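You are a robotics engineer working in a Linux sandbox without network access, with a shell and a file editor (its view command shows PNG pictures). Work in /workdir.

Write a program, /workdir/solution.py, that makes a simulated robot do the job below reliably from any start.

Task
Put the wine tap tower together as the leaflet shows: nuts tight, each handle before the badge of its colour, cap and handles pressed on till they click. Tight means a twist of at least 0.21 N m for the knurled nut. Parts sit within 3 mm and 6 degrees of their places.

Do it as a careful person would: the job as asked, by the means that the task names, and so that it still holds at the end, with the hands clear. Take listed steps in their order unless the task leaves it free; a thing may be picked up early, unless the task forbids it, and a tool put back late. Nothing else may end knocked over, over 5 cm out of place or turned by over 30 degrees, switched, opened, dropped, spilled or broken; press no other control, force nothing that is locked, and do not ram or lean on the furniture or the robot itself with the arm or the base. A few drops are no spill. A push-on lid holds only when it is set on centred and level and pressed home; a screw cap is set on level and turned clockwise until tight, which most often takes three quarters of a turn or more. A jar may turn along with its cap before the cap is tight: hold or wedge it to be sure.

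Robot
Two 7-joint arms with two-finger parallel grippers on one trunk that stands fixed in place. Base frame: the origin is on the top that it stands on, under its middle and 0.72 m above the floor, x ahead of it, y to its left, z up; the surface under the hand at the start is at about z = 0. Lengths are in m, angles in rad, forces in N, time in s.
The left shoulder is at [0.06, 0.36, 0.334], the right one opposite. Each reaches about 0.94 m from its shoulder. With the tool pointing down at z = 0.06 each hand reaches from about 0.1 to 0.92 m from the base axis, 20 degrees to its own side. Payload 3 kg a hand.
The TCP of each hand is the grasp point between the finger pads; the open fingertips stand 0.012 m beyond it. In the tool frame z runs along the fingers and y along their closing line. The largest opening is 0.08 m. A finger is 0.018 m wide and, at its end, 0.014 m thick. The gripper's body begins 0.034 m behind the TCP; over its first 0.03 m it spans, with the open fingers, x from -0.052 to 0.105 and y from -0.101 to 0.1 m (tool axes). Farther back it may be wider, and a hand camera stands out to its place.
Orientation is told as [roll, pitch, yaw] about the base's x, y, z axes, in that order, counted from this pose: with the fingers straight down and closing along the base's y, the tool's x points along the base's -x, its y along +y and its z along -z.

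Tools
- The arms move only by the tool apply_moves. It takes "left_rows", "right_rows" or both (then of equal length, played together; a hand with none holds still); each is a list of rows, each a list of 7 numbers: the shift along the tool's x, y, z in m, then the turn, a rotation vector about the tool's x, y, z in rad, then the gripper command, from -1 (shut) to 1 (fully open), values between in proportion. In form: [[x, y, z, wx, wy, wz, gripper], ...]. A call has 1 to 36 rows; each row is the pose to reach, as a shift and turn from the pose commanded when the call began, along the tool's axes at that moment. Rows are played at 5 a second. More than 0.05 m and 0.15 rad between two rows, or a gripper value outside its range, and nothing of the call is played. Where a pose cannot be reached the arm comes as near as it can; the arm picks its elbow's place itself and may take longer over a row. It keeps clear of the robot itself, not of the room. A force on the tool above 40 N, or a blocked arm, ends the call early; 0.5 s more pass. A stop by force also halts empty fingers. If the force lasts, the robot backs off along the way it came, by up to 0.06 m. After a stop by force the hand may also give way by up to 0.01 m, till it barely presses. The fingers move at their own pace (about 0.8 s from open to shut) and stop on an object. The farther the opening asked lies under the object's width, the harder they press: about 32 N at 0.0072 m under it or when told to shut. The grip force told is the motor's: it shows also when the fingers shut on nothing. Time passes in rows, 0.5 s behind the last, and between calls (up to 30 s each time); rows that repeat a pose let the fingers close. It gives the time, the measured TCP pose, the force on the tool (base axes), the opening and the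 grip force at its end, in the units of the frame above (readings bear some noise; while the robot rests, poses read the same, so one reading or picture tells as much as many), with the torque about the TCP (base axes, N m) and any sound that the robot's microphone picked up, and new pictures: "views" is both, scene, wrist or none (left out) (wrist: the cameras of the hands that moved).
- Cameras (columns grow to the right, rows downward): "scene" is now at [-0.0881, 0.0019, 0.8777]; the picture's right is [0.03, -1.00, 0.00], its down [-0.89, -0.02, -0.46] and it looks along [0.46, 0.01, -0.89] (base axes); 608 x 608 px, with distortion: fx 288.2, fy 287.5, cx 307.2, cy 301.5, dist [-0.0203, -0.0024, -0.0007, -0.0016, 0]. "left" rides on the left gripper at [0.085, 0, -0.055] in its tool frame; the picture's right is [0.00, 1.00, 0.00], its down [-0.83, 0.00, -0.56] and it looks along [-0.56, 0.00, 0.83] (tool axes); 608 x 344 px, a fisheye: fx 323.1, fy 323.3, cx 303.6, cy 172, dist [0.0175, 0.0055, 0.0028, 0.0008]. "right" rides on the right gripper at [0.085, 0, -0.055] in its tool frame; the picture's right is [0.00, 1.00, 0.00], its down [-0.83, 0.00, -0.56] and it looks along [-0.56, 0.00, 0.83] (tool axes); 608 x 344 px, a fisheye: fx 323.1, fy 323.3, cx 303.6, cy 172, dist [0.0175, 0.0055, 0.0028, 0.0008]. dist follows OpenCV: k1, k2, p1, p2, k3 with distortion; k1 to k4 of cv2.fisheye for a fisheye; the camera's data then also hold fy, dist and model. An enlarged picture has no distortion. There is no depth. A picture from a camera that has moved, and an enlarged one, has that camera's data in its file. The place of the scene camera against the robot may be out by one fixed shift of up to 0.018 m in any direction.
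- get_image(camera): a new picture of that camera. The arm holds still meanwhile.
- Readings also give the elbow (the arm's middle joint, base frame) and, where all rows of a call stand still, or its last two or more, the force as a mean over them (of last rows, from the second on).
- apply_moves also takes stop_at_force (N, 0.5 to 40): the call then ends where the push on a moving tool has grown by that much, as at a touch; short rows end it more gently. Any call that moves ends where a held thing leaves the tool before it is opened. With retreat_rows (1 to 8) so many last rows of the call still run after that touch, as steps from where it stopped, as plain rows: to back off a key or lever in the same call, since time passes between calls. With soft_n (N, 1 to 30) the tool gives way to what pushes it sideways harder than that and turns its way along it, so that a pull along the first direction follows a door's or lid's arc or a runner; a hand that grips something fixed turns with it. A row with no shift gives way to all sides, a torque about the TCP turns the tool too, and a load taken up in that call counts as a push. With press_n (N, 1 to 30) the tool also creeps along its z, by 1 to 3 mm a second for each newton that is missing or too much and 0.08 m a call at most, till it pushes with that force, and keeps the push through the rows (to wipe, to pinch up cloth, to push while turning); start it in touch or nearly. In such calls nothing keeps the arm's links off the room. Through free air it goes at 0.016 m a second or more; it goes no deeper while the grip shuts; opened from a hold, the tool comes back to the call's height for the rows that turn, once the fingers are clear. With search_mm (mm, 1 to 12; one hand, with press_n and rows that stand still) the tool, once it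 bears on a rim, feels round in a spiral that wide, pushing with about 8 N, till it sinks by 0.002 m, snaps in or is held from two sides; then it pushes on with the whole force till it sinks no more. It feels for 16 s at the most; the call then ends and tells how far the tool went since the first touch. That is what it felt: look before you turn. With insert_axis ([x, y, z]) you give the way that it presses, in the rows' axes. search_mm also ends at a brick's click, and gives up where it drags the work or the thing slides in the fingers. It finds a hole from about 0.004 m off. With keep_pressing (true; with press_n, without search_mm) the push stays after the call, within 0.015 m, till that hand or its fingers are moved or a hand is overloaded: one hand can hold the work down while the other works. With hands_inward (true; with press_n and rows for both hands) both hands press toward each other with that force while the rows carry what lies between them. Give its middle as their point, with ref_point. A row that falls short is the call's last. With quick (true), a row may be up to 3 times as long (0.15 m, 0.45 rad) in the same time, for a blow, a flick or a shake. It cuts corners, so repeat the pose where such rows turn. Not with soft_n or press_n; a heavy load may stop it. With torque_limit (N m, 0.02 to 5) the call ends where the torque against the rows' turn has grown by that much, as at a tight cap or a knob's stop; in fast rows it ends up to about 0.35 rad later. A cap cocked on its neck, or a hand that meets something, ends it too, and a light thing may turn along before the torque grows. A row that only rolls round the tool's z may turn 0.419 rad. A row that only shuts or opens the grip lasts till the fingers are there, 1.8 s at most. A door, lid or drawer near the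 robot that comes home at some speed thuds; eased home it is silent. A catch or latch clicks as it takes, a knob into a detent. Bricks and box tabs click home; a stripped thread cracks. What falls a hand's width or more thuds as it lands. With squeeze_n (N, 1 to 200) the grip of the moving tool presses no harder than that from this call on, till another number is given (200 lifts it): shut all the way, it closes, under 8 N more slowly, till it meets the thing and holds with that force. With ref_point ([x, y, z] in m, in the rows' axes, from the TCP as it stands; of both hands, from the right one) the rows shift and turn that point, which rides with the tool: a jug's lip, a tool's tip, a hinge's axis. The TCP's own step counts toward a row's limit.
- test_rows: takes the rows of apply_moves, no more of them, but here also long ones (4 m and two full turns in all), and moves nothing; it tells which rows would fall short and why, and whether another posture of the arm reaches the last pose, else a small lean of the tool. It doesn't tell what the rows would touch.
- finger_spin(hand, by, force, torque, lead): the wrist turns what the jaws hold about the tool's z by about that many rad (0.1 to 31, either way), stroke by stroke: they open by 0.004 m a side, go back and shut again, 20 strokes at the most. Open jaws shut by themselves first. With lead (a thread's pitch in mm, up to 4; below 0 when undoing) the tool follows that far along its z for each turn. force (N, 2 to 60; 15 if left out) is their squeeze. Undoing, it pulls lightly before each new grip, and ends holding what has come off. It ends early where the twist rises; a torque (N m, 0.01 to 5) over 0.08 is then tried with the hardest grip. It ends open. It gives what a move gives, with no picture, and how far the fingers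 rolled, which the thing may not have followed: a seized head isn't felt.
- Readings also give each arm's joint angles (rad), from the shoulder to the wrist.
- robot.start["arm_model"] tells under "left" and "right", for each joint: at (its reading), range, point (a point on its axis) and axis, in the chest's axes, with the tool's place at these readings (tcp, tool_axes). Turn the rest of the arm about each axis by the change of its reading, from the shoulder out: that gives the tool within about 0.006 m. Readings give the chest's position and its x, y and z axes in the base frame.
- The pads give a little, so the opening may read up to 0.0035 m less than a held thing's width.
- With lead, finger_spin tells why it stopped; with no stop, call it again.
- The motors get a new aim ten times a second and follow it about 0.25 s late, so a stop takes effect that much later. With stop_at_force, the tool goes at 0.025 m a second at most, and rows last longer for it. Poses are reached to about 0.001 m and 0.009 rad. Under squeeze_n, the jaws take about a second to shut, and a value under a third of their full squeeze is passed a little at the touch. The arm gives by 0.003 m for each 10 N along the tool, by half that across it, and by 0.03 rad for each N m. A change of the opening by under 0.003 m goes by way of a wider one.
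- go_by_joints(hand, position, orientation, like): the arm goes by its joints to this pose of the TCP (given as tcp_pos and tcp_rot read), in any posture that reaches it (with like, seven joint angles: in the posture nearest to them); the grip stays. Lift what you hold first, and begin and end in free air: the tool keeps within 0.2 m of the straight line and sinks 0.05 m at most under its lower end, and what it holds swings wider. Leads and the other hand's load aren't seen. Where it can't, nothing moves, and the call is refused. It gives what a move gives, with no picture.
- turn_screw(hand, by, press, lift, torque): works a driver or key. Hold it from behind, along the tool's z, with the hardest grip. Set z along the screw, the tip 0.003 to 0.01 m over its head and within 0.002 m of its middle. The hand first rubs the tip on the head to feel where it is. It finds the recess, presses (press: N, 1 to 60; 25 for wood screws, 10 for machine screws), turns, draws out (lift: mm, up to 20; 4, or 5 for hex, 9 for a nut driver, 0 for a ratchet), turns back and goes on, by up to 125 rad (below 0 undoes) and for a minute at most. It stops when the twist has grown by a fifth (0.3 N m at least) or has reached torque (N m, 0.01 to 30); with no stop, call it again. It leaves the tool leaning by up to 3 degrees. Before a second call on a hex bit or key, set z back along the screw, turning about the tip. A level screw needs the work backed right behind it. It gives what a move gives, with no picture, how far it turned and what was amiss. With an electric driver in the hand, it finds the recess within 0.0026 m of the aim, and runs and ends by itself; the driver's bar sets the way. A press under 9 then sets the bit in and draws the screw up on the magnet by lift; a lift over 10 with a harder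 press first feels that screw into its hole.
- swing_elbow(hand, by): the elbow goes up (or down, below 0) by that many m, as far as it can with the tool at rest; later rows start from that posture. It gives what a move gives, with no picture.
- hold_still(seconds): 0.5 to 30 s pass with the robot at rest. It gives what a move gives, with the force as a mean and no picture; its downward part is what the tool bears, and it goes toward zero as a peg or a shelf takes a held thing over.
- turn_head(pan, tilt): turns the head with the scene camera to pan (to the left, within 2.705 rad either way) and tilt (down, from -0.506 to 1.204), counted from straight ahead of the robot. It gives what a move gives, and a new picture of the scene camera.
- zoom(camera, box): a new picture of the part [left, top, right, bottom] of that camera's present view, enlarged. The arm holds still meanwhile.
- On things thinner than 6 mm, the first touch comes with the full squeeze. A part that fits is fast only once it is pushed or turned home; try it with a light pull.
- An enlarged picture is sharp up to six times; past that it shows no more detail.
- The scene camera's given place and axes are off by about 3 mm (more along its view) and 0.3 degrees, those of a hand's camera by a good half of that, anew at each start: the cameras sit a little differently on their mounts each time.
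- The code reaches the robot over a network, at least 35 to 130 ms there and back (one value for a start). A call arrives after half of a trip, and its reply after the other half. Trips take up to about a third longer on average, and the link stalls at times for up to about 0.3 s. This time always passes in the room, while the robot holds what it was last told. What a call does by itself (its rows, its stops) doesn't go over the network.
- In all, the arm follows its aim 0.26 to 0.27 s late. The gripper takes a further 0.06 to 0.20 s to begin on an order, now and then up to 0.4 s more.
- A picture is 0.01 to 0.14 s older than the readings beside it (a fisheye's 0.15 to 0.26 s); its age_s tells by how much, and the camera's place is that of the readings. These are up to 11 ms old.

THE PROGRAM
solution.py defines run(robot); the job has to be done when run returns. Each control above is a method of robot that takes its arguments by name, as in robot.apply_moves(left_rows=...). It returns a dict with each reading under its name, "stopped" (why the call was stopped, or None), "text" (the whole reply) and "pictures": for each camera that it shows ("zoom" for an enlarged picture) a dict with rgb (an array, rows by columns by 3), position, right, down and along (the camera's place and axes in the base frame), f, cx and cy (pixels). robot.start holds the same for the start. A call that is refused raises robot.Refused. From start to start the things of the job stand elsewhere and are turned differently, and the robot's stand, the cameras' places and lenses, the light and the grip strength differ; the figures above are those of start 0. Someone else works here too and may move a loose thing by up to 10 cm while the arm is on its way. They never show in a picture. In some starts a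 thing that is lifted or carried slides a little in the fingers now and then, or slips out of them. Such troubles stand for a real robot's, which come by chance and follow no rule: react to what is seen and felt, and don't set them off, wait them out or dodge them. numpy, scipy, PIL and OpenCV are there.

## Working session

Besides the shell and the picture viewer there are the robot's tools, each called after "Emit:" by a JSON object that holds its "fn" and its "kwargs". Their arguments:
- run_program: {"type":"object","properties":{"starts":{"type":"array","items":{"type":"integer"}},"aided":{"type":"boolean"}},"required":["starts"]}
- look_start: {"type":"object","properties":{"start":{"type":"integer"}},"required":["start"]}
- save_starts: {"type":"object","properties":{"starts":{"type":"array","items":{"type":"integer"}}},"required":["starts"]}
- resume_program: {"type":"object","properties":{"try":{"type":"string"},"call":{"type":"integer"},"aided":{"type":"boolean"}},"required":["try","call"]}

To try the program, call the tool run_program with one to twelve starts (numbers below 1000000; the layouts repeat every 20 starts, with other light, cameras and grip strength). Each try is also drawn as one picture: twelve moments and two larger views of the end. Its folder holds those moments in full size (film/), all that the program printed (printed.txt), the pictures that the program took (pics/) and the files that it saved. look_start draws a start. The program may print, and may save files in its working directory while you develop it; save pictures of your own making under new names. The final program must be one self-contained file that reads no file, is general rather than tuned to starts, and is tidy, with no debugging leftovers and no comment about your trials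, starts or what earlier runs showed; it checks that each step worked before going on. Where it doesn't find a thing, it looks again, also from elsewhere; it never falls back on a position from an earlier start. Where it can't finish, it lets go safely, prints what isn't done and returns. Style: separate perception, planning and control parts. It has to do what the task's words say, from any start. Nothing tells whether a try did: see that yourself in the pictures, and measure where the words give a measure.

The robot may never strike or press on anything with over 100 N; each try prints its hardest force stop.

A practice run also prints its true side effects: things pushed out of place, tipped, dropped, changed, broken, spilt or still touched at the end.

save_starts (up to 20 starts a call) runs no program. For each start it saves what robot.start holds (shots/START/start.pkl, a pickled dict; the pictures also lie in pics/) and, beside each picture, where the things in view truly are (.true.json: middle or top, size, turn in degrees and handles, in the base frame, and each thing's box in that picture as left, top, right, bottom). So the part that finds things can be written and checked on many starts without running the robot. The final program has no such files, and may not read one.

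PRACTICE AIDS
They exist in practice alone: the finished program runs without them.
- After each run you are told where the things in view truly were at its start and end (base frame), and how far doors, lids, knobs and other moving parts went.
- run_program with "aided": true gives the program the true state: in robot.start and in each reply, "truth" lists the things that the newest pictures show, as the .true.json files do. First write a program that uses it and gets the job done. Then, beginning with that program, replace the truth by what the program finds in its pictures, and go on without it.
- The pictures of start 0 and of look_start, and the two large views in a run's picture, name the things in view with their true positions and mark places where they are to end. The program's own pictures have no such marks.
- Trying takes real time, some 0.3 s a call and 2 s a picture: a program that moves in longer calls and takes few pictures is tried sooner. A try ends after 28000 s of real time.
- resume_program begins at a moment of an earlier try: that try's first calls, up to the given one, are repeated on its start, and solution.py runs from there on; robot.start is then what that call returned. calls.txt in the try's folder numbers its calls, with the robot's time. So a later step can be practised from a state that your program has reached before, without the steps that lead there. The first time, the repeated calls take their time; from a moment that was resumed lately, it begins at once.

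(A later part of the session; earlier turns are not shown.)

```bash
cd /workdir; cat src/e_ctrl.py
```

```text
# ======================================================================================
# Control
# ======================================================================================

class Dropped(Exception):
    """A part has left the fingers."""

    def __init__(self, part):
        super().__init__(f"the {part.kind.name} slipped out of the fingers")
        self.part = part


class Link:
    """Calls the robot, and keeps its latest readings and what it has heard."""

    def __init__(self, robot):
        self.robot, self.readings, self.sounds = robot, dict(robot.start), []

    def call(self, name, **arguments):
        try:
            reply = getattr(self.robot, name)(**arguments)
        except self.robot.Refused as refusal:
            raise Trouble(f"{name} was refused: {refusal}") from refusal
        self.readings.update(reply)
        self.sounds += [line for line in reply.get("text", "").splitlines() if line.startswith("heard")]
        return reply


class Arm:
    """One arm with its gripper. load is the part that it holds, in the tool's axes."""

    SHUT = 0.0

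    def __init__(self, link, name):
        self.link, self.name = link, name
        start = link.robot.start
        self.reach = Reach(start["arm_model"][name], np.array(start["chest position"]))
        self.rest = np.array([0.40, math.copysign(0.48, self.reach.shoulder[1]), 0.68, 0.0, 0.0])
        self.opening, self.load, self.last_yaw = self.width, None, 0.0

    def reading(self, what):
        return self.link.readings[f"{self.name}_{what}"]

    @property
    def position(self):
        return np.array(self.reading("tcp_pos"))

    @property
    def axes(self):
        return Rotation.from_euler("xyz", self.reading("tcp_rot")).as_matrix() @ np.diag([-1.0, 1.0, -1.0])

    @property
    def pose(self):
        axes = self.axes
        yaw = self.last_yaw + math.remainder(math.atan2(-axes[0, 1], axes[1, 1]) - self.last_yaw, 2 * math.pi)
        return np.array([*self.position, yaw, math.atan2(axes[2, 0], -axes[2, 2])])

    @property
    def width(self):
        return self.reading("width")

    @property
    def carried(self):
        return from_hand(self.load, self.position, self.axes)

    def rows(self, poses):
        position, axes, last, rows = self.position, self.axes, np.zeros(3), []
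        for pose in poses:
            vector = Rotation.from_matrix(axes.T @ tool_axes(pose)).as_rotvec()
            same_turns = vector + 2 * math.pi * np.arange(-2, 3)[:, None] * unit(vector + 1e-12)
            last = same_turns[np.linalg.norm(same_turns - last, axis=1).argmin()]
            rows.append([*map(float, (pose[:3] - position) @ axes), *map(float, last), self.grip_command()])
        return rows

    def grip_command(self):
        return float(np.clip(self.opening / 0.04 - 1, -1, 1))

    def play(self, rows, **options):
        """One call. Returns why it was stopped, if it was."""
        reply = self.link.call("apply_moves", **{f"{self.name}_rows": rows}, views="none", **options)
        self.last_yaw = self.pose[3]
        if self.load is not None and (self.width < self.load.kind.grip_width / 2 or "left the tool" in (reply["stopped"] or "")):
            lost, self.load = self.carried, None
            raise Dropped(lost)
        return reply["stopped"]

    def hold(self, count=1, **options):
        return self.play([[0.0] * 6 + [self.grip_command()]] * count, **options)

    def set_fingers(self, opening, **options):
        if opening != self.opening or options:
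            self.opening = opening
            self.hold(**options)

    def follow(self, route):
        """Goes through free air along a route, halting at its corners. Each call starts anew from the measured pose."""
        for goal, step in route:
            for _ in range(2):
                poses = between(self.pose, goal, step)
                for chunk in np.array_split(poses, math.ceil(len(poses) / 14)):
                    stopped = self.play(self.rows(chunk))
                    miss = self.pose - chunk[-1]
                    if stopped or np.linalg.norm(miss[:3]) > 0.025 or np.linalg.norm(miss[3:]) > 0.06:
                        raise Trouble(f"the {self.name} arm did not get through: {stopped or 'out of reach'}")
                if np.linalg.norm(miss[:3]) < 0.004:
                    break

    def settle(self, pose, tolerance=0.0005):
        """Comes to a nearby pose as exactly as the joints allow."""
        for _ in range(5):
            miss = self.pose - pose
            if math.hypot(*miss[:2]) < tolerance and abs(miss[2]) < 2 * tolerance and np.abs(miss[3:]).max() < 0.012:
                return
            self.follow([(pose, 0.012)])

    def feel(self, goals, step=0.003, force=3.0):
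        """Creeps through the poses until the tool meets something. Returns whether it did."""
        poses = [pose for a, b in zip([self.pose, *goals], goals) for pose in between(a, b, step)]
        return any(self.play(self.rows(poses[first:first + 36]), stop_at_force=force) for first in range(0, len(poses), 36))

    def press(self, force, **options):
        self.hold(4, press_n=force, insert_axis=[float(part) for part in -UP @ self.axes], **options)

    def can_follow(self, goals):
        poses = [pose for a, b in zip([self.pose, *goals], goals) for pose in between(a, b, 1.0, 0.8)]
        reply = self.link.robot.test_rows(**{f"{self.name}_rows": self.rows(poses[:36])})
        return "would fall short" not in reply["text"]

    def roll(self, angle, step, **options):
        """Turns the upright tool clockwise, following a thread. Returns how far, and whether the twist stopped it."""
        start = self.pose[3]
        angles = np.linspace(0, angle, math.ceil(abs(angle) / step) + 1)[1:]
        rows = [[0.0, 0.0, THREAD_LEAD * turned / (2 * math.pi), 0.0, 0.0, turned, self.grip_command()] for turned in map(float, angles)]
        self.last_yaw -= angle / 2
        stopped = self.play(rows, **options)
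        return start - self.pose[3], "torque" in (stopped or "")
```

```bash
cd /workdir; cat src/f_job.py
```

```text
# ======================================================================================
# The job
# ======================================================================================

class Job:
    ATTEMPTS = 6
    TIGHT = 0.32        # N m, half as much again as is asked

    def __init__(self, robot):
        self.link = Link(robot)
        self.arms = {name: Arm(self.link, name) for name in ("left", "right")}
        self.cameras = Cameras(self.link, self.arms)
        self.world = World([arm.reach.shoulder for arm in self.arms.values()])
        self.tower, self.active = None, None
        self.levers = {}        # by the number of the tap
        self.hints = []         # places where something was lost

    # ---------------------------------------------------------------- getting about

    def go(self, arm, pose):
        opening = max(arm.opening, arm.width)
        route = arm.reach.route(arm.pose, pose, opening, self.world.obstacles(), arm.load)
        if route is None:
            raise Trouble(f"there is no free way for the {arm.name} hand")
        arm.follow(route)

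    def rest(self, arm):
        if np.abs(arm.pose - arm.rest).max() > 0.02:
            self.go(arm, arm.rest)

    def use(self, hand):
        """That hand's arm, with the other one out of its way."""
        for arm in self.arms.values():
            if arm.name != hand:
                self.rest(arm)
        self.active = self.arms[hand]
        return self.active

    def nearest_hand(self, place):
        return min(self.arms, key=lambda hand: level_gap(self.arms[hand].reach.shoulder, place))

    def look(self, arm, target, radius, known=()):
        arm.hold(2)
        return self.cameras.view(arm.name, target, radius, known)

    def look_at(self, arm, body, margin):
        """A close picture of a part."""
        shape = body.kind.shape
        stems = [lever for lever in self.levers.values() if body.kind in (WASHER, NUT) and level_gap(lever.foot, body.foot) < 0.01]
        return self.look(arm, body.at((body.sunk + shape.height) / 2), margin + math.hypot(shape.radius, 0.4 * shape.height), stems)

    # ---------------------------------------------------------------- getting to know the room

    def find_tower(self):
        for pan in (0.0, 0.5, -0.5):
            self.cameras.turn_head(pan, 1.1)
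            for ahead, aside in ((0.4, 0.0), (0.4, 0.2), (0.4, -0.2), (0.6, 0.0)):
                tower = find_tower(self.cameras.view("scene", turn(pan * UP) @ [ahead, aside, TAP_HEIGHT], 0.27))
                if tower:
                    return tower
        raise Trouble("the tower is not to be seen")

    def calibrate_on(self, tap):
        """Looks at a tap from several sides with the nearer hand. Corrects that hand's camera, and returns the tap."""
        arm = self.use(self.nearest_hand(tap.foot))
        side = math.copysign(1, arm.reach.shoulder[1])
        arm.follow([(np.array([*(tap.foot + 0.22 * UP), 0.0, 0.45]), 0.044), (np.array([*(tap.foot + 0.14 * UP), 0.0, 0.45]), 0.03)])
        views = [self.look(arm, tap.foot, 0.045)]
        rims = sweep(views[0], tap, 0.6)
        if not rims:
            raise Trouble(f"the {arm.name} hand's camera does not find the tap")
        tap = rims[0]
        for yaw, pitch, height in ((0.0, 0.6, 0.075), (0.0, 0.1, 0.06), (0.8, 0.0, 0.075), (-1.2, 0.25, 0.08), (-2.5, 0.0, 0.075)):
            arm.follow([(np.array([*(tap.foot + height * UP), yaw * side, pitch]), 0.03)])
            views.append(self.look(arm, tap.foot, 0.02))
        self.cameras.errors[arm.name], tap = calibrate(views, tap, [0.002] * 3 + [0.003] * 3, [0.02, 0.02, FIXED])
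        arm.follow([(np.array([*(tap.foot + 0.2 * UP), 0.0, 0.3]), 0.044), (arm.rest, 0.044)])
        return tap

    def measure_rim(self, rim):
        arm = self.use(self.nearest_hand(rim.foot))
        for height, yaw in ((0.09, 0.0), (0.13, 0.5)):
            self.go(arm, np.array([*(rim.foot + height * UP), yaw, 0.4]))
            view = self.look(arm, rim.foot, rim.kind.shape.radius + 0.015)
            start = best_shift(rim, [view], grid(span(0.008, 0.0005), span(0.008, 0.0005), [0]), 0.0005)
            fit = refine(start, [view], [0.002, 0.002, FIXED, FIXED, FIXED, FIXED])
            if fit.score > 0.6:
                return fit
        raise Trouble(f"a {rim.kind.name} is not where the others say")

    def measure_tower(self):
        for arm in self.arms.values():
            arm.follow([(shifted(arm.pose, max(0.0, 0.45 - arm.pose[2]) * UP), 0.044), (arm.rest, 0.044)])
        rough = self.find_tower()
        first, last = self.calibrate_on(rough.taps[0]), self.calibrate_on(rough.taps[-1])
        taps = [replace(first, foot=foot) for foot in np.linspace(first.foot, last.foot, 4)]
        tower = replace(rough, taps=taps)
        middle = (first.foot + last.foot) / 2 + tower.axes @ [COLUMN_SETBACK, 0, COLUMN_HEIGHT - TAP_HEIGHT]
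        tower.column = replace(rough.column, foot=middle)
        self.world.add_tower(tower)
        tower.taps[1:3] = [self.measure_rim(tap) for tap in taps[1:3]]
        tower.column = self.measure_rim(tower.column)
        self.tower = tower

    def overview(self, kinds, fallen):
        """Where the head's camera sees what may be parts of these kinds, the likeliest first."""
        for arm in self.arms.values():
            self.rest(arm)
        spots = grid([-0.1], [0.34, -0.34, 0.0], [0]) if not fallen else grid([-0.2, 0.05], [0.17, -0.17, 0.5, -0.5], [0])
        found = []
        for spot in self.tower.column.foot * [1, 1, 0] + spots @ self.tower.axes.T:
            found += candidates(self.cameras.view("scene", spot, 0.2), kinds, fallen, 0.55)
        return apart(found)

    def survey(self, spot, fallen=()):
        """Looks at the parts round a spot from two places. fallen: the kinds that may also lie on their sides."""
        arm = self.use(self.nearest_hand(spot))
        arm.set_fingers(0.08 if arm.position[2] > 0.33 else arm.opening)
        spot, views = spot * [1, 1, 0] + 0.02 * UP, []
        fallen = {*fallen, *(part.kind for part in self.world.loose if part.tilt > 0.8)}
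        for pose in vantages(spot, arm.reach, self.world.obstacles(), self.cameras.lenses[arm.name][1]):
            route = arm.reach.route(arm.pose, pose, arm.width, self.world.obstacles())
            if route and arm.can_follow([goal for goal, _ in route]):
                arm.follow(route)
                views.append(self.look(arm, spot, 0.17))
            if len(views) == 2:
                break
        else:
            return

        def covered(part):
            return part.middle[2] < 0.1 and all(view.shows(view.pixel(part.middle), 1.3 * part.kind.shape.radius * view.scale(part.middle))
                                                for view in views)

        found = find_parts(views, [kind for kind in KINDS if kind not in fallen], False) + find_parts(views, fallen, True)
        self.world.loose = apart([part for part in found if covered(part)] + [part for part in self.world.loose if not covered(part)])

    def take_stock(self):
        sightings = [body.middle for body in self.overview(KINDS, False) if body.score > 0.72]
        while sightings:
            group = [place for place in sightings if level_gap(place, sightings[0]) < 0.25]
            spot = (np.min(group, axis=0) + np.max(group, axis=0)) / 2
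            self.survey(spot)
            sightings = [place for place in sightings[1:] if level_gap(place, spot) > 0.125]
        self.world.add_holders(self.tower)

    def loose(self, kind):
        return [part for part in self.world.loose if part.kind is kind]

    def search(self, kind):
        """Looks for a part of this kind: where one was lost, and then all over the table."""
        def spots():
            while self.hints:
                yield self.hints.pop()
            yield from (body.middle for body in self.overview([kind], True)[:5])
            yield from self.tower.column.foot + grid([-0.15, -0.3], [0.1, -0.1, 0.32, -0.32], [0]) @ self.tower.axes.T

        for spot in spots():
            self.survey(spot, [kind])
            if self.loose(kind):
                return
        raise Trouble(f"no {kind.name} is to be found")

    # ---------------------------------------------------------------- moving one part

    def choose(self, seat):
        """The best way to bring some part of the right kind to the seat."""
        options = []
        for part in list(filter(seat.holds, self.loose(seat.kind))) or self.loose(seat.kind):
            obstacles = self.world.obstacles(without=part)
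            for hand, arm in self.arms.items():
                extra = 0.3 * (arm is not self.active) + 0.3 * level_gap(part.middle, arm.reach.shoulder) + level_gap(part.middle, seat.foot)
                options += [replace(option, cost=option.cost + extra) for option in grasps(part, hand, arm.reach, obstacles)]
        for option in sorted(options, key=lambda option: option.cost)[:40]:
            arm, obstacles = self.arms[option.hand], self.world.obstacles(without=option.part)
            load = to_hand(option.part, option.grasp[:3], tool_axes(option.grasp))
            for yaw in seat_yaws(load, seat, arm.reach, obstacles, option.grasp[3])[:2]:
                waiting, *_, home = (upright_pose(load, foot, yaw) for foot in seat.way_in())
                there = arm.reach.route(arm.pose, option.above, opening_for(seat.kind), self.world.obstacles())
                onward = there and arm.reach.route(option.above, waiting, seat.kind.grip_width, obstacles, load)
                if onward and self.use(arm.name).can_follow([*(goal for goal, _ in there), option.grasp, option.above,
                                                             *(goal for goal, _ in onward), home]):
                    return replace(option, seat_yaw=yaw)
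        raise Trouble(f"no hand can bring a {seat.kind.name} to its place")

    def pick(self, plan):
        arm, part, kind = self.use(plan.hand), plan.part, plan.part.kind
        arm.set_fingers(opening_for(kind))
        self.go(arm, plan.above)
        seen = find_again(part, self.look_at(arm, part, 0.012))
        self.world.loose.remove(part)
        if seen is None:
            self.hints.append(part.middle)
            raise Trouble(f"the {kind.name} is no longer where it was")
        if np.linalg.norm((seen.middle - part.middle) * [1, 1, 0.6]) > 0.003 or seen.axis @ part.axis < 0.985:
            self.world.loose.append(seen)
            raise Trouble(f"the {kind.name} lies otherwise than it seemed to")
        self.hints.append(seen.middle)
        grasp = grasp_pose(seen, *plan.grasp[3:])
        above = shifted(grasp, plan.above[:3] - plan.grasp[:3])
        arm.settle(above)
        if arm.feel([grasp], step=0.005):
            if arm.position[2] > grasp[2] + 0.0025:
                arm.follow([(above, 0.012)])
                raise Trouble(f"the fingers met something on their way round the {kind.name}")
            grasp[2] = arm.position[2] + 0.001
        arm.settle(grasp)
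        load = to_hand(seen, arm.position, arm.axes)
        arm.set_fingers(Arm.SHUT, squeeze_n=200)
        if abs(arm.width - kind.grip_width) > 0.003:
            arm.set_fingers(opening_for(kind))
            arm.follow([(above, 0.012)])
            raise Trouble(f"the fingers did not close on the {kind.name}")
        centring = load.at(kind.grip_height) * [0, -1, 0]
        arm.load = replace(load, foot=load.at(kind.grip_height) + centring - kind.grip_height * unit(load.axis * [1, 0, 1]),
                           axis=unit(load.axis * [1, 0, 1]))
        if arm.feel([above], step=0.005, force=15):
            raise Trouble(f"the {kind.name} is stuck")
        self.hints.pop()
        return arm

    def check_load(self, arm, bias):
        """Sees how the part sits in the fingers now. Returns how far that moves its foot."""
        view = self.look_at(arm, arm.carried, 0.014)
        seen = find_in_hand(arm.carried, view, arm.position, arm.axes, bias)
        if seen.score < 0.45:
            raise Trouble(f"the {seen.kind.name} sits badly in the fingers")
        before, arm.load = arm.load, to_hand(seen, arm.position, arm.axes)
        return np.linalg.norm(arm.load.foot - before.foot)

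    def insert(self, arm, seat, yaw, bias):
        """Lowers the load into the seat. Returns whether it got home; if not, it is drawn out again."""
        waiting, close, entered, home = seat.way_in()
        for _ in range(3):
            self.go(arm, upright_pose(arm.load, waiting, yaw))
            if self.check_load(arm, bias) < 0.004:
                break
        arm.settle(upright_pose(arm.load, close, yaw))
        self.link.sounds.clear()
        beyond = upright_pose(arm.load, home - 0.005 * UP, yaw)
        arm.feel([upright_pose(arm.load, entered, yaw), beyond], step=0.0025)

        def short():
            return arm.carried.foot[2] - home[2] > (0.005 if seat.kind.clicks else 0.002) and not self.clicked()

        for reach in (3, 5):
            if short():
                before = arm.position[2]
                arm.press(4, search_mm=reach)
                if before - arm.position[2] > 0.0015 and short():
                    arm.feel([beyond], step=0.0025)
        if not short() and (not seat.kind.clicks or self.click_home(arm)):
            return True
        arm.feel([shifted(arm.pose, (close[2] + 0.01 - arm.carried.foot[2]) * UP)], step=0.005, force=15)
        return False

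    def clicked(self):
        return any("snap" in sound or "click" in sound for sound in self.link.sounds)

    def click_home(self, arm):
        for force in (12, 20, 28):
            arm.press(force)
            if self.clicked():
                return True
        return False

    def let_go(self, arm):
        kind, arm.load = arm.load.kind, None
        arm.set_fingers(opening_for(kind))
        arm.follow([(shifted(arm.pose, 0.05 * UP), 0.012)])

    def put_back(self, arm, plan):
        """Stands the load where it came from."""
        place = np.array([*plan.part.middle[:2], lowest(plan.part)])
        low = upright_pose(arm.load, place, plan.grasp[3])
        self.go(arm, shifted(low, 0.045 * UP))
        arm.settle(shifted(low, 0.045 * UP))
        arm.feel([shifted(low, -0.01 * UP)])
        self.let_go(arm)
        return place

    def deliver(self, seat):
        """Takes a part to the seat. Returns the place where it was let go or lost."""
        while self.hints and self.loose(seat.kind):
            self.survey(self.hints.pop(), [seat.kind])
        if not self.loose(seat.kind):
            self.search(seat.kind)
        plan = self.choose(seat)
        try:
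            arm = self.pick(plan)
            try:
                if not any(self.insert(arm, seat, plan.seat_yaw, bias) for bias in (0.07, 0.0, 0.0)):
                    raise Trouble(f"the {seat.kind.name} does not go home")
            except Trouble as trouble:
                print(f"  {trouble}")
                return self.put_back(arm, plan)
        except Dropped as drop:
            print(f"  {drop}")
            self.link.call("hold_still", seconds=3)
            return drop.part.middle
        self.let_go(arm)
        return seat.foot

    def inspect(self, body):
        """The part at or over that place on the tower, looked for from several sides; None if it is not there."""
        arm, seen = self.active, None
        for yaw in (None, 0.0, 0.9, -0.9):
            if yaw is not None:
                pose = np.array([*(body.tip + 0.06 * UP), yaw, 0.25])
                route = arm.reach.route(arm.pose, pose, arm.opening, self.world.obstacles(), None)
                if not route:
                    continue
                arm.follow(route)
            view = self.look_at(arm, body, 0.018)
            fit = find_mounted(body, view)
            if fit.score > SEEN and view.coloured(fit) > 0.2:
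                if in_place(fit, body):
                    return fit
                seen = fit if fit.foot[2] > body.foot[2] else seen
        return seen

    def mount(self, seat):
        """Brings a part to its seat, trying again after mishaps. Returns it as it then sits."""
        for _ in range(self.ATTEMPTS):
            try:
                self.link.sounds.clear()
                place = self.deliver(seat)
                seen = self.inspect(seat.body) if level_gap(place, seat.foot) < 0.03 else None
                if seen is None:
                    self.hints.append(place)
                elif in_place(seen, seat.body) and (self.clicked() or not seat.kind.clicks):
                    self.world.mounted.append(seen)
                    return seen
                else:
                    self.world.loose.append(seen)
                print(f"  the {seat.kind.name} is not in its place")
            except Trouble as trouble:
                print(f"  {trouble}")
                if self.active.load is not None:
                    raise
        raise Trouble(f"the {seat.kind.name} could not be put on")

    # ---------------------------------------------------------------- screwing

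    def tighten(self, nut):
        """Screws a nut down in strokes with a light grip, then draws it tight with the full one."""
        arm = self.active
        others, opening = self.world.obstacles(without=nut), opening_for(NUT)
        down = nut.moved(-THREAD_LENGTH * UP)
        first, last = stroke_range(down.tip, opening + 0.002, arm.reach, others)

        def grip(height, force):
            arm.set_fingers(opening)
            if first - arm.pose[3] > 0.1:
                arm.roll(arm.pose[3] - first, 0.4)
            arm.settle(np.array([*nut.foot[:2], height, first, 0.0]), 0.0007)
            arm.set_fingers(Arm.SHUT, squeeze_n=force)
            if abs(arm.width - NUT.grip_width) > 0.003:
                raise Trouble("the nut is not between the fingers")

        self.go(arm, np.array([*(nut.tip + 0.04 * UP), first, 0.0]))
        turned, proofs = 0.0, 0
        while turned < 40 and proofs < 2:
            height = max(nut.tip[2] - THREAD_LEAD * turned / (2 * math.pi), down.tip[2])
            if not proofs:
                grip(height, 10)
                angle, stiff = arm.roll(first - last, 0.2, torque_limit=0.11)
                turned += angle
                if not stiff and turned < 23:
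                    continue
            grip(height, 200)
            angle, stiff = arm.roll(0.6, 0.02, torque_limit=self.TIGHT + float(np.clip(arm.reading("wrist_torque")[2], 0, 0.08)))
            turned += angle
            proofs = proofs + 1 if stiff else 0
        arm.set_fingers(opening)
        arm.follow([(shifted(arm.pose, 0.05 * UP), 0.012)])
        seen = self.inspect(down)
        if proofs < 2 or seen is None or not in_place(seen, down):
            raise Trouble("the nut does not screw down tight")
        self.world.mounted[self.world.mounted.index(nut)] = seen

    # ---------------------------------------------------------------- the leaflet's steps

    def on_tap(self, kind, number):
        rim = self.tower.taps[number].foot
        if kind is LEVER:
            return Seat(kind, rim + kind.seat * UP, rim, -kind.seat - 0.001)
        return Seat(kind, rim + kind.seat * UP, self.levers[number].tip)

    def fit_cap(self):
        rim = self.tower.column.foot
        self.mount(Seat(CAP, rim + CAP.seat * UP, rim, CAP.sunk))

    def fit_lever(self, number):
        self.levers[number] = self.mount(self.on_tap(LEVER, number))

    def fit_washer(self, number):
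        self.mount(self.on_tap(WASHER, number))

    def fit_nut(self, number):
        seat = self.on_tap(NUT, number)
        nut = self.mount(seat)
        nut.foot, nut.axis = seat.foot, UP
        self.tighten(nut)

    def fit_handle(self, number):
        self.mount(self.on_tap(HANDLES[self.tower.colours[number]], number))

    def steps(self):
        """Each step with its name and the number of its tap."""
        yield "the cap", None, self.fit_cap
        parts = (("lever", self.fit_lever), ("washer", self.fit_washer), ("nut", self.fit_nut))
        for fits, numbers in ((parts, (0,)), (parts, (1, 2, 3)), ((("handle", self.fit_handle),), (0, 1, 2, 3))):
            for name, fit in fits:
                for number in numbers:
                    yield f"the {name} of tap {number + 1}", number, lambda fit=fit, number=number: fit(number)

    def run(self):
        self.measure_tower()
        self.take_stock()
        for name, number, fit in self.steps():
            fit()
            print(f"done: {name}")
        for arm in self.arms.values():
            self.rest(arm)


def run(robot):
    Job(robot).run()
```

```bash
cd /workdir; cat src/b_vision.py src/c_find.py
```

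```text
# ======================================================================================
# Perception: pictures and the fitting of models to them
# ======================================================================================

class View:
    """An undistorted picture. error: the camera's true shift and turn from its given place, in its own axes."""

    def __init__(self, picture, error, screens):
        """Each of the screens tells which points some known thing hides from an eye."""
        self.rgb = np.asarray(picture["rgb"])
        self.focus, self.centre = picture["f"], np.array([picture["cx"], picture["cy"]])
        self.given_eye = np.asarray(picture["position"], float)
        self.given_axes = np.stack([picture["right"], picture["down"], picture["along"]], axis=1)
        self.screens = screens
        self.tone = np.log(self.rgb.astype(np.float32) + 20)
        self._edges, self._colours = {}, {}
        self.correct(error)

    def correct(self, error):
        self.eye = self.given_eye + self.given_axes @ error[:3]
        self.axes = self.given_axes @ turn(error[3:])

    def pixel(self, points):
        local = (points - self.eye) @ self.axes
        return self.centre + self.focus * local[..., :2] / np.maximum(local[..., 2:], 1e-3)

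    def on_level(self, pixels, height):
        """Where the rays through these pixels come down to that height."""
        flat = (np.asarray(pixels, float) - self.centre) / self.focus
        rays = np.concatenate([flat, np.ones_like(flat[..., :1])], axis=-1) @ self.axes.T
        return self.eye + rays * (height - self.eye[2]) / np.minimum(rays[..., 2:], -0.05)

    def scale(self, point):
        """Pixels to the metre at a point."""
        return self.focus / max((point - self.eye) @ self.axes[:, 2], 1e-3)

    def shows(self, pixels, border=3):
        return ((pixels >= border) & (pixels < np.array(self.rgb.shape[1::-1]) - border)).all(axis=-1)

    def edges(self, blur):
        """For each pixel the direction of its edge, as cosine and sine of the doubled angle; faint edges count less."""
        blur = 2 ** (round(2 * math.log2(max(blur, 1))) / 2)
        if blur not in self._edges:
            down, right = np.gradient(cv2.GaussianBlur(self.tone, (0, 0), blur) * np.float32(blur), axis=(0, 1))
            xx, yy, xy = (right * right).sum(-1), (down * down).sum(-1), (right * down).sum(-1)
            self._edges[blur] = np.stack([xx - yy, 2 * xy], axis=-1) / (xx + yy + 0.04 ** 2)[..., None]
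        return self._edges[blur]

    def colour(self, name):
        """Which pixels have this colour."""
        if name not in self._colours:
            hsv = cv2.cvtColor(cv2.GaussianBlur(self.rgb, (0, 0), 1).astype(np.float32) / 255, cv2.COLOR_RGB2HSV)
            hue, saturation, value = (hsv[..., 0] + 90) % 360 - 90, hsv[..., 1], hsv[..., 2]
            self._colours[name] = {
                "brass": (hue > 22) & (hue < 62) & (saturation > 0.58) & (value > 0.1),
                "yellow": (hue > 28) & (hue < 68) & (saturation > 0.68) & (value > 0.2),
                "green": (hue > 80) & (hue < 175) & (saturation > 0.3),
                "red": (hue > -25) & (hue < 16) & (saturation > 0.65),
                "pink": (hue > -50) & (hue < 14) & (saturation > 0.25) & (saturation <= 0.65) & (value > 0.25),
                "white": (saturation < 0.3) & (value > 0.45),
                "steel": (saturation < 0.42) & (value > 0.2),
            }[name]
        return self._colours[name]

    def look_up(self, image, pixels):
        column, row = np.moveaxis(np.round(pixels).astype(int), -1, 0)
        return image[np.clip(row, 0, image.shape[0] - 1), np.clip(column, 0, image.shape[1] - 1)]

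    def outline(self, body, whole=False):
        """The points of the body's lines that are in sight (or all of them), and the lines' normals in the picture."""
        axes = frame_along(body.axis)
        local, tangents = body.kind.shape.outline((self.eye - body.foot) @ axes)
        points = body.foot + local @ axes.T
        pixels = self.pixel(points)
        strokes = self.pixel(points + 1e-4 * tangents @ axes.T) - pixels
        normals = unit(strokes[:, ::-1] * [1, -1] + 1e-12)
        lengths = np.minimum(1.3e4 * np.linalg.norm(strokes, axis=1) / self.scale(body.middle), 1)
        evenly = np.diff(np.floor(np.cumsum(lengths)), prepend=0) > 0
        seen = evenly & (local[:, 2] >= body.sunk)
        if not whole:
            seen &= self.shows(pixels)
            for screen in self.screens:
                seen &= ~screen(self.eye, points)
        return points[seen], normals[seen]

    def agreement(self, pixels, normals, blur):
        """How well edges run through these pixels as the normals say, from -1 to 1."""
        wanted = np.stack([normals[:, 0] ** 2 - normals[:, 1] ** 2, 2 * normals[:, 0] * normals[:, 1]], axis=1)
        return np.einsum("...nk,nk->...", self.look_up(self.edges(blur), pixels), wanted) / len(normals)

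    def coloured(self, body, shifts=np.zeros(2)):
        """The share of the body, moved by so many pixels, that shows its colour."""
        core = body.kind.shape.core
        points = body.place(core[core[:, 2] >= body.sunk])
        return self.look_up(self.colour(body.kind.colour), self.pixel(points) + shifts[..., None, :]).mean(axis=-1)

    def trace(self, body, reach):
        """Pairs points of the body's lines with the edges that lie within reach of them."""
        points, normals = self.outline(body)
        reach = max(reach * self.scale(body.middle), 2.5)
        steps = np.linspace(-1.5 * reach, 1.5 * reach, 49)
        pixels = self.pixel(points)
        if not len(points):
            return points, normals, pixels
        lines = pixels[:, None] + normals[:, None] * steps[:, None]
        sideways = normals[:, None, ::-1] * [1, -1]
        tones = sum(cv2.remap(self.rgb, (lines + side * sideways).astype(np.float32), None, cv2.INTER_LINEAR,
                              borderMode=cv2.BORDER_REPLICATE).astype(np.float32) for side in (-2, -1, 0, 1, 2)) / 5
        pitch = steps[1] - steps[0]
        smooth = max(1.5, 0.8 / pitch)
        slope = np.linalg.norm(gaussian_filter1d(tones, smooth, axis=1, order=1), axis=-1) * smooth
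        contrast = slope / (gaussian_filter1d(tones.mean(axis=-1), smooth, axis=1) + 30)
        left, middle, right = slope[:, :-2], slope[:, 1:-1], slope[:, 2:]
        merit = ((middle >= left) & (middle > right)) * np.sqrt(contrast[:, 1:-1]) * np.exp(-(steps[1:-1] / reach) ** 2)
        rows, best = np.arange(len(points)), merit.argmax(axis=1)
        left, middle, right = left[rows, best], middle[rows, best], right[rows, best]
        offset = steps[best + 1] + pitch * np.clip(0.5 * (left - right) / (left - 2 * middle + right - 1e-9), -1, 1)
        found = (merit[rows, best] > 0) & (contrast[rows, best + 1] > 0.02) & (np.abs(offset) < reach)
        return points[found], normals[found], (pixels + normals * offset[:, None])[found]

    def misfit(self, points, normals, pixels):
        """How far points lie from their edges, in metres."""
        return ((self.pixel(points) - pixels) * normals).sum(axis=1) * ((points - self.eye) @ self.axes[:, 2]) / self.focus


def rate(body, views):
    """How well the pictures bear out that the body is there, from about 0 to 1."""
    scores = []
    for view in views:
        points, normals = view.outline(body)
        if len(points) > 15:
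            scores.append(view.agreement(view.pixel(points), normals, 0.0003 * view.scale(body.middle)))
    return float(np.mean(scores)) if scores else 0.0


def best_shift(body, views, shifts, step):
    """The body, moved by that one of the shifts which suits the pictures best. step: how far apart the shifts lie."""
    total = np.zeros(len(shifts))
    for view in views:
        points, normals = view.outline(body)
        if len(points) > 15:
            few = slice(None, None, math.ceil(len(points) / 120))
            total += view.agreement(view.pixel(points[few] + shifts[:, None]), normals[few], 0.5 * step * view.scale(body.middle))
    return replace(body.moved(shifts[total.argmax()]), score=total.max() / len(views))


def solve(misfits, doubt, tolerance):
    """The change that brings the misfits down. doubt: how large each of its numbers is likely to be."""
    def residuals(change):
        errors = misfits(change * doubt) / tolerance
        return np.concatenate([np.sign(errors) * np.sqrt(np.log1p(errors ** 2)) * 0.35, change])
    return least_squares(residuals, np.zeros(len(doubt)), max_nfev=15).x * doubt


def refine(body, views, doubt, axes=np.eye(3), pivot=None, reaches=(0.0012, 0.0007, 0.0004, 0.0003)):
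    """Fits the body to the edges. doubt: how far it may be shifted along, and turned about, the given axes."""
    pivot = body.middle if pivot is None else pivot
    fitted, change = body, np.zeros(6)
    for reach in reaches:
        traces = [view.trace(fitted, reach) for view in views]
        if sum(len(points) for points, _, _ in traces) < 10:
            break
        back = turn(axes @ change[3:])
        traces = [((points - pivot - axes @ change[:3]) @ back, *rest) for points, *rest in traces]

        def misfits(trial):
            rotation, origin = turn(axes @ trial[3:]), pivot + axes @ trial[:3]
            return np.concatenate([view.misfit(origin + points @ rotation.T, *rest) for view, (points, *rest) in zip(views, traces)])

        change = solve(misfits, np.array(doubt), reach / 4)
        fitted = body.moved(axes @ change[:3], turn(axes @ change[3:]), pivot)
    return replace(fitted, score=rate(fitted, views))


def calibrate(views, body, camera_doubt, body_doubt):
    """Finds a camera's error, and the body's place, from its pictures of that one upright body."""
    sightings = [refine(best_shift(body, [view], grid(span(0.012, 0.0005), span(0.012, 0.0005), [0]), 0.0005), [view],
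                        [0.002, 0.002, 0.002, 1e-6, 1e-6, 1e-6]) for view in views]
    traces = [(view, view.trace(seen, 0.0003), seen.foot) for view, seen in zip(views, sightings) if seen.score > 0.45]
    if len(traces) < 4:
        raise Trouble(f"the hand's camera does not find the {body.kind.name}")

    def misfits(change):
        for view in views:
            view.correct(change[:6])
        return np.concatenate([view.misfit(points - foot + body.foot + change[6:], *rest) for view, (points, *rest), foot in traces])

    doubt = np.array([*camera_doubt, *body_doubt])
    change = least_squares(lambda trial: np.concatenate([misfits(trial * doubt) / 0.0003, trial]), np.zeros(9), loss="soft_l1").x * doubt
    if np.median(np.abs(misfits(change))) > 0.0003:
        raise Trouble("the pictures of the hand's camera do not agree")
    return change[:6], body.moved(change[6:])


def sweep(view, model, least):
    """All places in the picture, at the model's height and attitude, where it may be; the best first."""
    cell, height = 0.04, model.middle[2]
    rows, columns = view.rgb.shape[:2]
    corners = view.on_level(grid([0, columns], [0, rows]), height)
    low, high = np.maximum(corners.min(axis=0), -0.9), np.minimum(corners.max(axis=0), 0.9)
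    found = []
    for x, y in grid(np.arange(low[0], high[0] + cell, cell), np.arange(low[1], high[1] + cell, cell)):
        body = model.moved(np.array([x, y, height]) - model.middle)
        origin, scale = view.pixel(body.middle), view.scale(body.middle)
        if not view.shows(origin, -cell * scale / 2):
            continue
        step = max(0.001, 1 / scale)
        shifts = grid(span(cell / 2, step), span(cell / 2, step), [0])
        slides = view.pixel(body.middle + shifts) - origin
        if not view.look_up(view.colour(body.kind.colour), origin + 1.5 * slides[::7]).any():
            continue
        likely = view.shows(origin + slides, body.kind.shape.radius * scale) & (view.coloured(body, slides) > 0.4)
        if likely.any():
            points, normals = view.outline(body, whole=True)
            few = slice(None, None, math.ceil(len(points) / 90))
            scores = view.agreement(view.pixel(points[few]) + slides[likely, None], normals[few], 0.5 * step * scale)
            shifts = shifts[likely]
            while scores.max() > least:
                best = shifts[scores.argmax()]
                found.append(replace(body.moved(best), score=scores.max()))
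                scores[np.linalg.norm(shifts - best, axis=1) < 0.015] = 0
    return apart(found)


def apart(bodies):
    """The best of the bodies, without those that would share a place with a better one."""
    kept = []
    for body in sorted(bodies, key=lambda body: -body.score):
        if all(axis_gap(body, other) > 0.8 * max(body.kind.shape.radius + min(other.kind.shape.radius, 0.008),
                                                 other.kind.shape.radius + min(body.kind.shape.radius, 0.008)) for other in kept):
            kept.append(body)
    return kept


def axis_gap(one, other):
    """How near the axes of two bodies come to each other, seen from above."""
    a, b = (np.linspace(body.foot, body.tip, 7)[:, :2] for body in (one, other))
    return np.linalg.norm(a[:, None] - b, axis=-1).min()


# ======================================================================================
# Perception: finding the things
# ======================================================================================

FIXED = 1e-6        # the doubt of a number that is known
SEEN = 0.62         # the rating from which a part counts as found


def find_tower(view):
    """The tower, as a round opening with a row of four taps before it, or None."""
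    rims = sweep(view, Body(TAP, TAP_HEIGHT * UP), 0.55)
    best, chosen = 0.0, None
    for column in sweep(view, Body(COLUMN, COLUMN_HEIGHT * UP), 0.5)[:5] if len(rims) >= 4 else ():
        for yaw in span(math.pi / 2, 0.02):
            places = column.foot + grid([-COLUMN_SETBACK], TAP_SPACING * (1.5 - np.arange(4)), [0]) @ turn(yaw * UP).T
            taps = [min(rims, key=lambda rim: level_gap(rim.foot, place)) for place in places]
            merit = column.score + sum(tap.score for tap in taps)
            if merit > best and all(level_gap(tap.foot, place) < 0.009 for tap, place in zip(taps, places)):
                best, chosen = merit, Tower(taps, column, [])
    if chosen is None:
        return None
    badge = grid([BADGE_SETBACK], span(0.028, 0.004), BADGE_HEIGHT - TAP_HEIGHT + span(0.01, 0.002)) @ chosen.axes.T
    shares = np.array([[view.look_up(view.colour(colour), view.pixel(tap.foot + badge)).mean() for colour in COLOURS]
                       for tap in chosen.taps])
    taps, colours = linear_sum_assignment(shares, maximize=True)
    chosen.colours = [COLOURS[colour] for colour in colours]
    return chosen if np.sort(shares[taps, colours])[1] > 0.2 else None


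def headings(count, tilt):
    angles = np.arange(count) * 2 * math.pi / count
    return circle(math.sin(tilt), math.cos(tilt), angles)


def tilted(body, axis):
    """The body turned about its middle."""
    return replace(body, foot=body.middle - axis * body.kind.shape.height / 2, axis=axis)


def attitudes(kind, fallen):
    """The ways in which a part may rest on a tray."""
    upright = Body(kind, TRAY_HEIGHT * UP, sunk=kind.sunk)
    if not fallen:
        return [upright]
    axes = list(headings(32 if kind.shape.height > 0.05 else 12, math.pi / 2))
    if kind is NUT:
        axes.append(-UP)
    if kind is CAP:
        axes = list(headings(12, 2.3))
    bodies = [tilted(replace(upright, sunk=0.0), axis) for axis in axes]
    return [upright] + [body.moved((TRAY_HEIGHT - lowest(body)) * UP) for body in bodies]


def lowest(body):
    return body.place(body.kind.shape.skin)[:, 2].min()


def candidates(view, kinds, fallen, least):
    found = []
    for kind in kinds:
        found += apart([body for model in attitudes(kind, fallen) for body in sweep(view, model, least)])[:8]
    return sorted(found, key=lambda body: -body.score)


def slack(body):
    """How far the tilt of a resting part may differ from that of its model."""
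    return 0.2 if body.kind is WASHER or body.tilt > 0.3 else 0.03


def locate(body, views):
    """Height and attitude of a part that the first of the pictures shows."""
    sight = views[0].eye - body.middle
    shifts = (grid(span(0.002, 0.001), span(0.002, 0.001), [0])[:, None]
              + np.arange(-0.012, 0.024, 0.0015)[:, None] * sight / sight[2]).reshape(-1, 3)
    starts = [body]
    if body.kind is WASHER and body.tilt < 0.3:
        starts += [tilted(body, axis) for axis in headings(8, 0.5)]
    starts = sorted((best_shift(start, views, shifts, 0.001) for start in starts), key=lambda start: -start.score)
    fits = [refine(start, views, [0.003] * 3 + [slack(start)] * 3, reaches=(0.002, 0.001, 0.0005)) for start in starts[:3]]
    return straightened(max(fits, key=lambda fit: fit.score))


def straightened(body):
    if body.kind is WASHER and body.axis[2] < 0:
        body = tilted(body, -body.axis)
    return tilted(body, UP.copy()) if body.tilt < 0.12 else body


def find_parts(views, kinds, fallen):
    """The loose parts that two pictures from different places show."""
    found = [locate(body, views) for body in candidates(views[0], kinds, fallen, 0.45)]
    shares = [min(view.coloured(body) for view in views) for body in found]
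    return apart([replace(body, score=body.score + 0.1 * share) for body, share in zip(found, shares)
                  if body.score > SEEN and share > 0.35 and lowest(body) > -0.004])


def find_again(body, view):
    """The part in a close picture, if it is still within a few millimetres of where it was; else None."""
    start = best_shift(body, [view], grid(span(0.008, 0.0007), span(0.008, 0.0007), [0]), 0.0007)
    fits = [refine(start.moved(nearer * unit(view.eye - body.middle)), [view], [0.002] * 3 + [slack(body) / 3] * 3,
                   reaches=(0.0008, 0.0005, 0.0003, 0.0003)) for nearer in span(0.002, 0.002)]
    fit = max(fits, key=lambda fit: fit.score)
    return straightened(fit) if fit.score > 0.55 and view.coloured(fit) > 0.3 else None


def find_mounted(body, view):
    """The part on the tower, in its place or stuck above it."""
    shifts = grid(span(0.0007, 0.0007), span(0.0007, 0.0007), span(0.003, 0.0005))
    starts = [best_shift(body.moved(rise * UP), [view], shifts, 0.0005) for rise in np.arange(0, 0.045, 0.006)]
    if body.kind is LEVER:
        fits = [refine(start, [view], [0.0004, 0.0004, 0.001, 0.03, 0.03, FIXED], pivot=start.foot) for start in starts]
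    else:
        fits = [refine(start, [view], [0.0004, 0.0004, 0.002, 0.01, 0.01, FIXED], reaches=(0.0006, 0.0004, 0.0003)) for start in starts]
    return max(fits, key=lambda fit: fit.score - 3 * abs(fit.foot[2] - body.foot[2]))


def in_place(seen, wanted):
    return np.linalg.norm(seen.foot - wanted.foot) < 0.0022 and seen.tilt < 0.08


def find_in_hand(body, view, position, axes, bias):
    """The held part. It may have slid down or, which is less likely by the bias, have turned between the pads."""
    expected = len(view.outline(body)[0])
    level = np.stack([np.cross(axes[:, 1], UP), axes[:, 1], UP], axis=1)

    def merit(fit):
        evidence = fit.score * min(1.0, len(view.outline(fit)[0]) / (0.9 * expected + 1))
        return (evidence + 0.2 * view.coloured(fit) - 0.15 * math.acos(min(1.0, fit.axis @ body.axis))
                - 2 * np.linalg.norm(fit.middle - body.middle))

    def best(starts, doubt):
        return max((refine(start, [view], doubt, level, position, (0.0006, 0.0004, 0.0003)) for start in starts), key=merit)

    slides = np.arange(-0.024, 0.012, 0.0005)[:, None] * UP
    starts = [best_shift(body.moved(some.mean(axis=0)), [view], some - some.mean(axis=0), 0.0005) for some in np.array_split(slides, 7)]
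    slid = best(sorted(starts, key=merit)[-3:], [0.00015, 0.0002, 0.002, 0.005, 0.005, FIXED])
    shifts = grid(span(0.006, 0.0008), [0], span(0.008, 0.0008)) @ level.T
    starts = [best_shift(slid.moved(np.zeros(3), turn(angle * axes[:, 1]), position), [view], shifts, 0.0008) for angle in span(0.6, 0.05)]
    turned = best([slid, *sorted(starts, key=merit)[-4:]], [0.001, 0.0003, 0.002, 0.01, 0.04, FIXED])
    return turned if merit(turned) > merit(slid) + bias else slid


def behind_fingers(position, axes, opening):
    """A function that tells which points the fingers hide from an eye."""
    low, high = (corners[:3] for corners in hand_blocks(opening))
    low, high = np.concatenate([low, low * [1, -1, 1]]), np.concatenate([high, high * [1, -1, 1]])
    low, high = np.minimum(low, high) - 0.0006, np.maximum(low, high) + 0.0006

    def screen(eye, points):
        start, rays = (eye - position) @ axes, (points - eye) @ axes + 1e-12
        one, other = (low - start) / rays[:, None], (high - start) / rays[:, None]
        enter, leave = np.minimum(one, other).max(axis=2), np.maximum(one, other).min(axis=2)
        return ((enter < leave) & (enter < 1) & (leave > 0)).any(axis=1)
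    return screen


class Cameras:
    """Takes enlarged pictures of places, and keeps the errors of the cameras' mounts."""

    def __init__(self, link, arms):
        self.link, self.arms = link, arms
        self.errors = {name: np.zeros(6) for name in ("scene", *arms)}
        self.lenses = {}
        for name in self.errors:
            self.note(name, link.robot.start["pictures"][name])

    def carrier(self, name):
        return (self.arms[name].position, self.arms[name].axes) if name in self.arms else (np.zeros(3), np.eye(3))

    def note(self, name, picture):
        position, axes = self.carrier(name)
        self.lenses[name] = (picture, (picture["position"] - position) @ axes,
                             axes.T @ np.stack([picture["right"], picture["down"], picture["along"]], axis=1))

    def turn_head(self, pan, tilt):
        self.note("scene", self.link.call("turn_head", pan=pan, tilt=tilt)["pictures"]["scene"])

    def view(self, name, target, radius, known=()):
        """A picture of what lies within that radius of the target. known: bodies that may hide some of it."""
        picture, mount, mount_axes = self.lenses[name]
        position, axes = self.carrier(name)
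        x, y, z = (target - position - axes @ mount) @ axes @ mount_axes
        fisheye, off = picture.get("model") == "fisheye", math.hypot(x, y) + 1e-9
        stretch = math.atan2(off, z) / off if fisheye else 1 / max(z, 0.05)
        size = np.array(picture["rgb"].shape[1::-1])
        half = int(np.clip(picture["f"] * radius / math.hypot(off, z) * (1 if fisheye else 1.1), 40, size.min() // 2))
        middle = np.clip(np.array([picture["cx"], picture["cy"]]) + picture["f"] * stretch * np.array([x, y]), half, size - half)
        box = [int(edge) for edge in (*(middle - half), *(middle + half))]
        screens = [body.hides for body in known]
        if name in self.arms:
            screens.append(behind_fingers(position, axes, self.arms[name].width))
        return View(self.link.call("zoom", camera=name, box=box)["pictures"]["zoom"], self.errors[name], screens)
```

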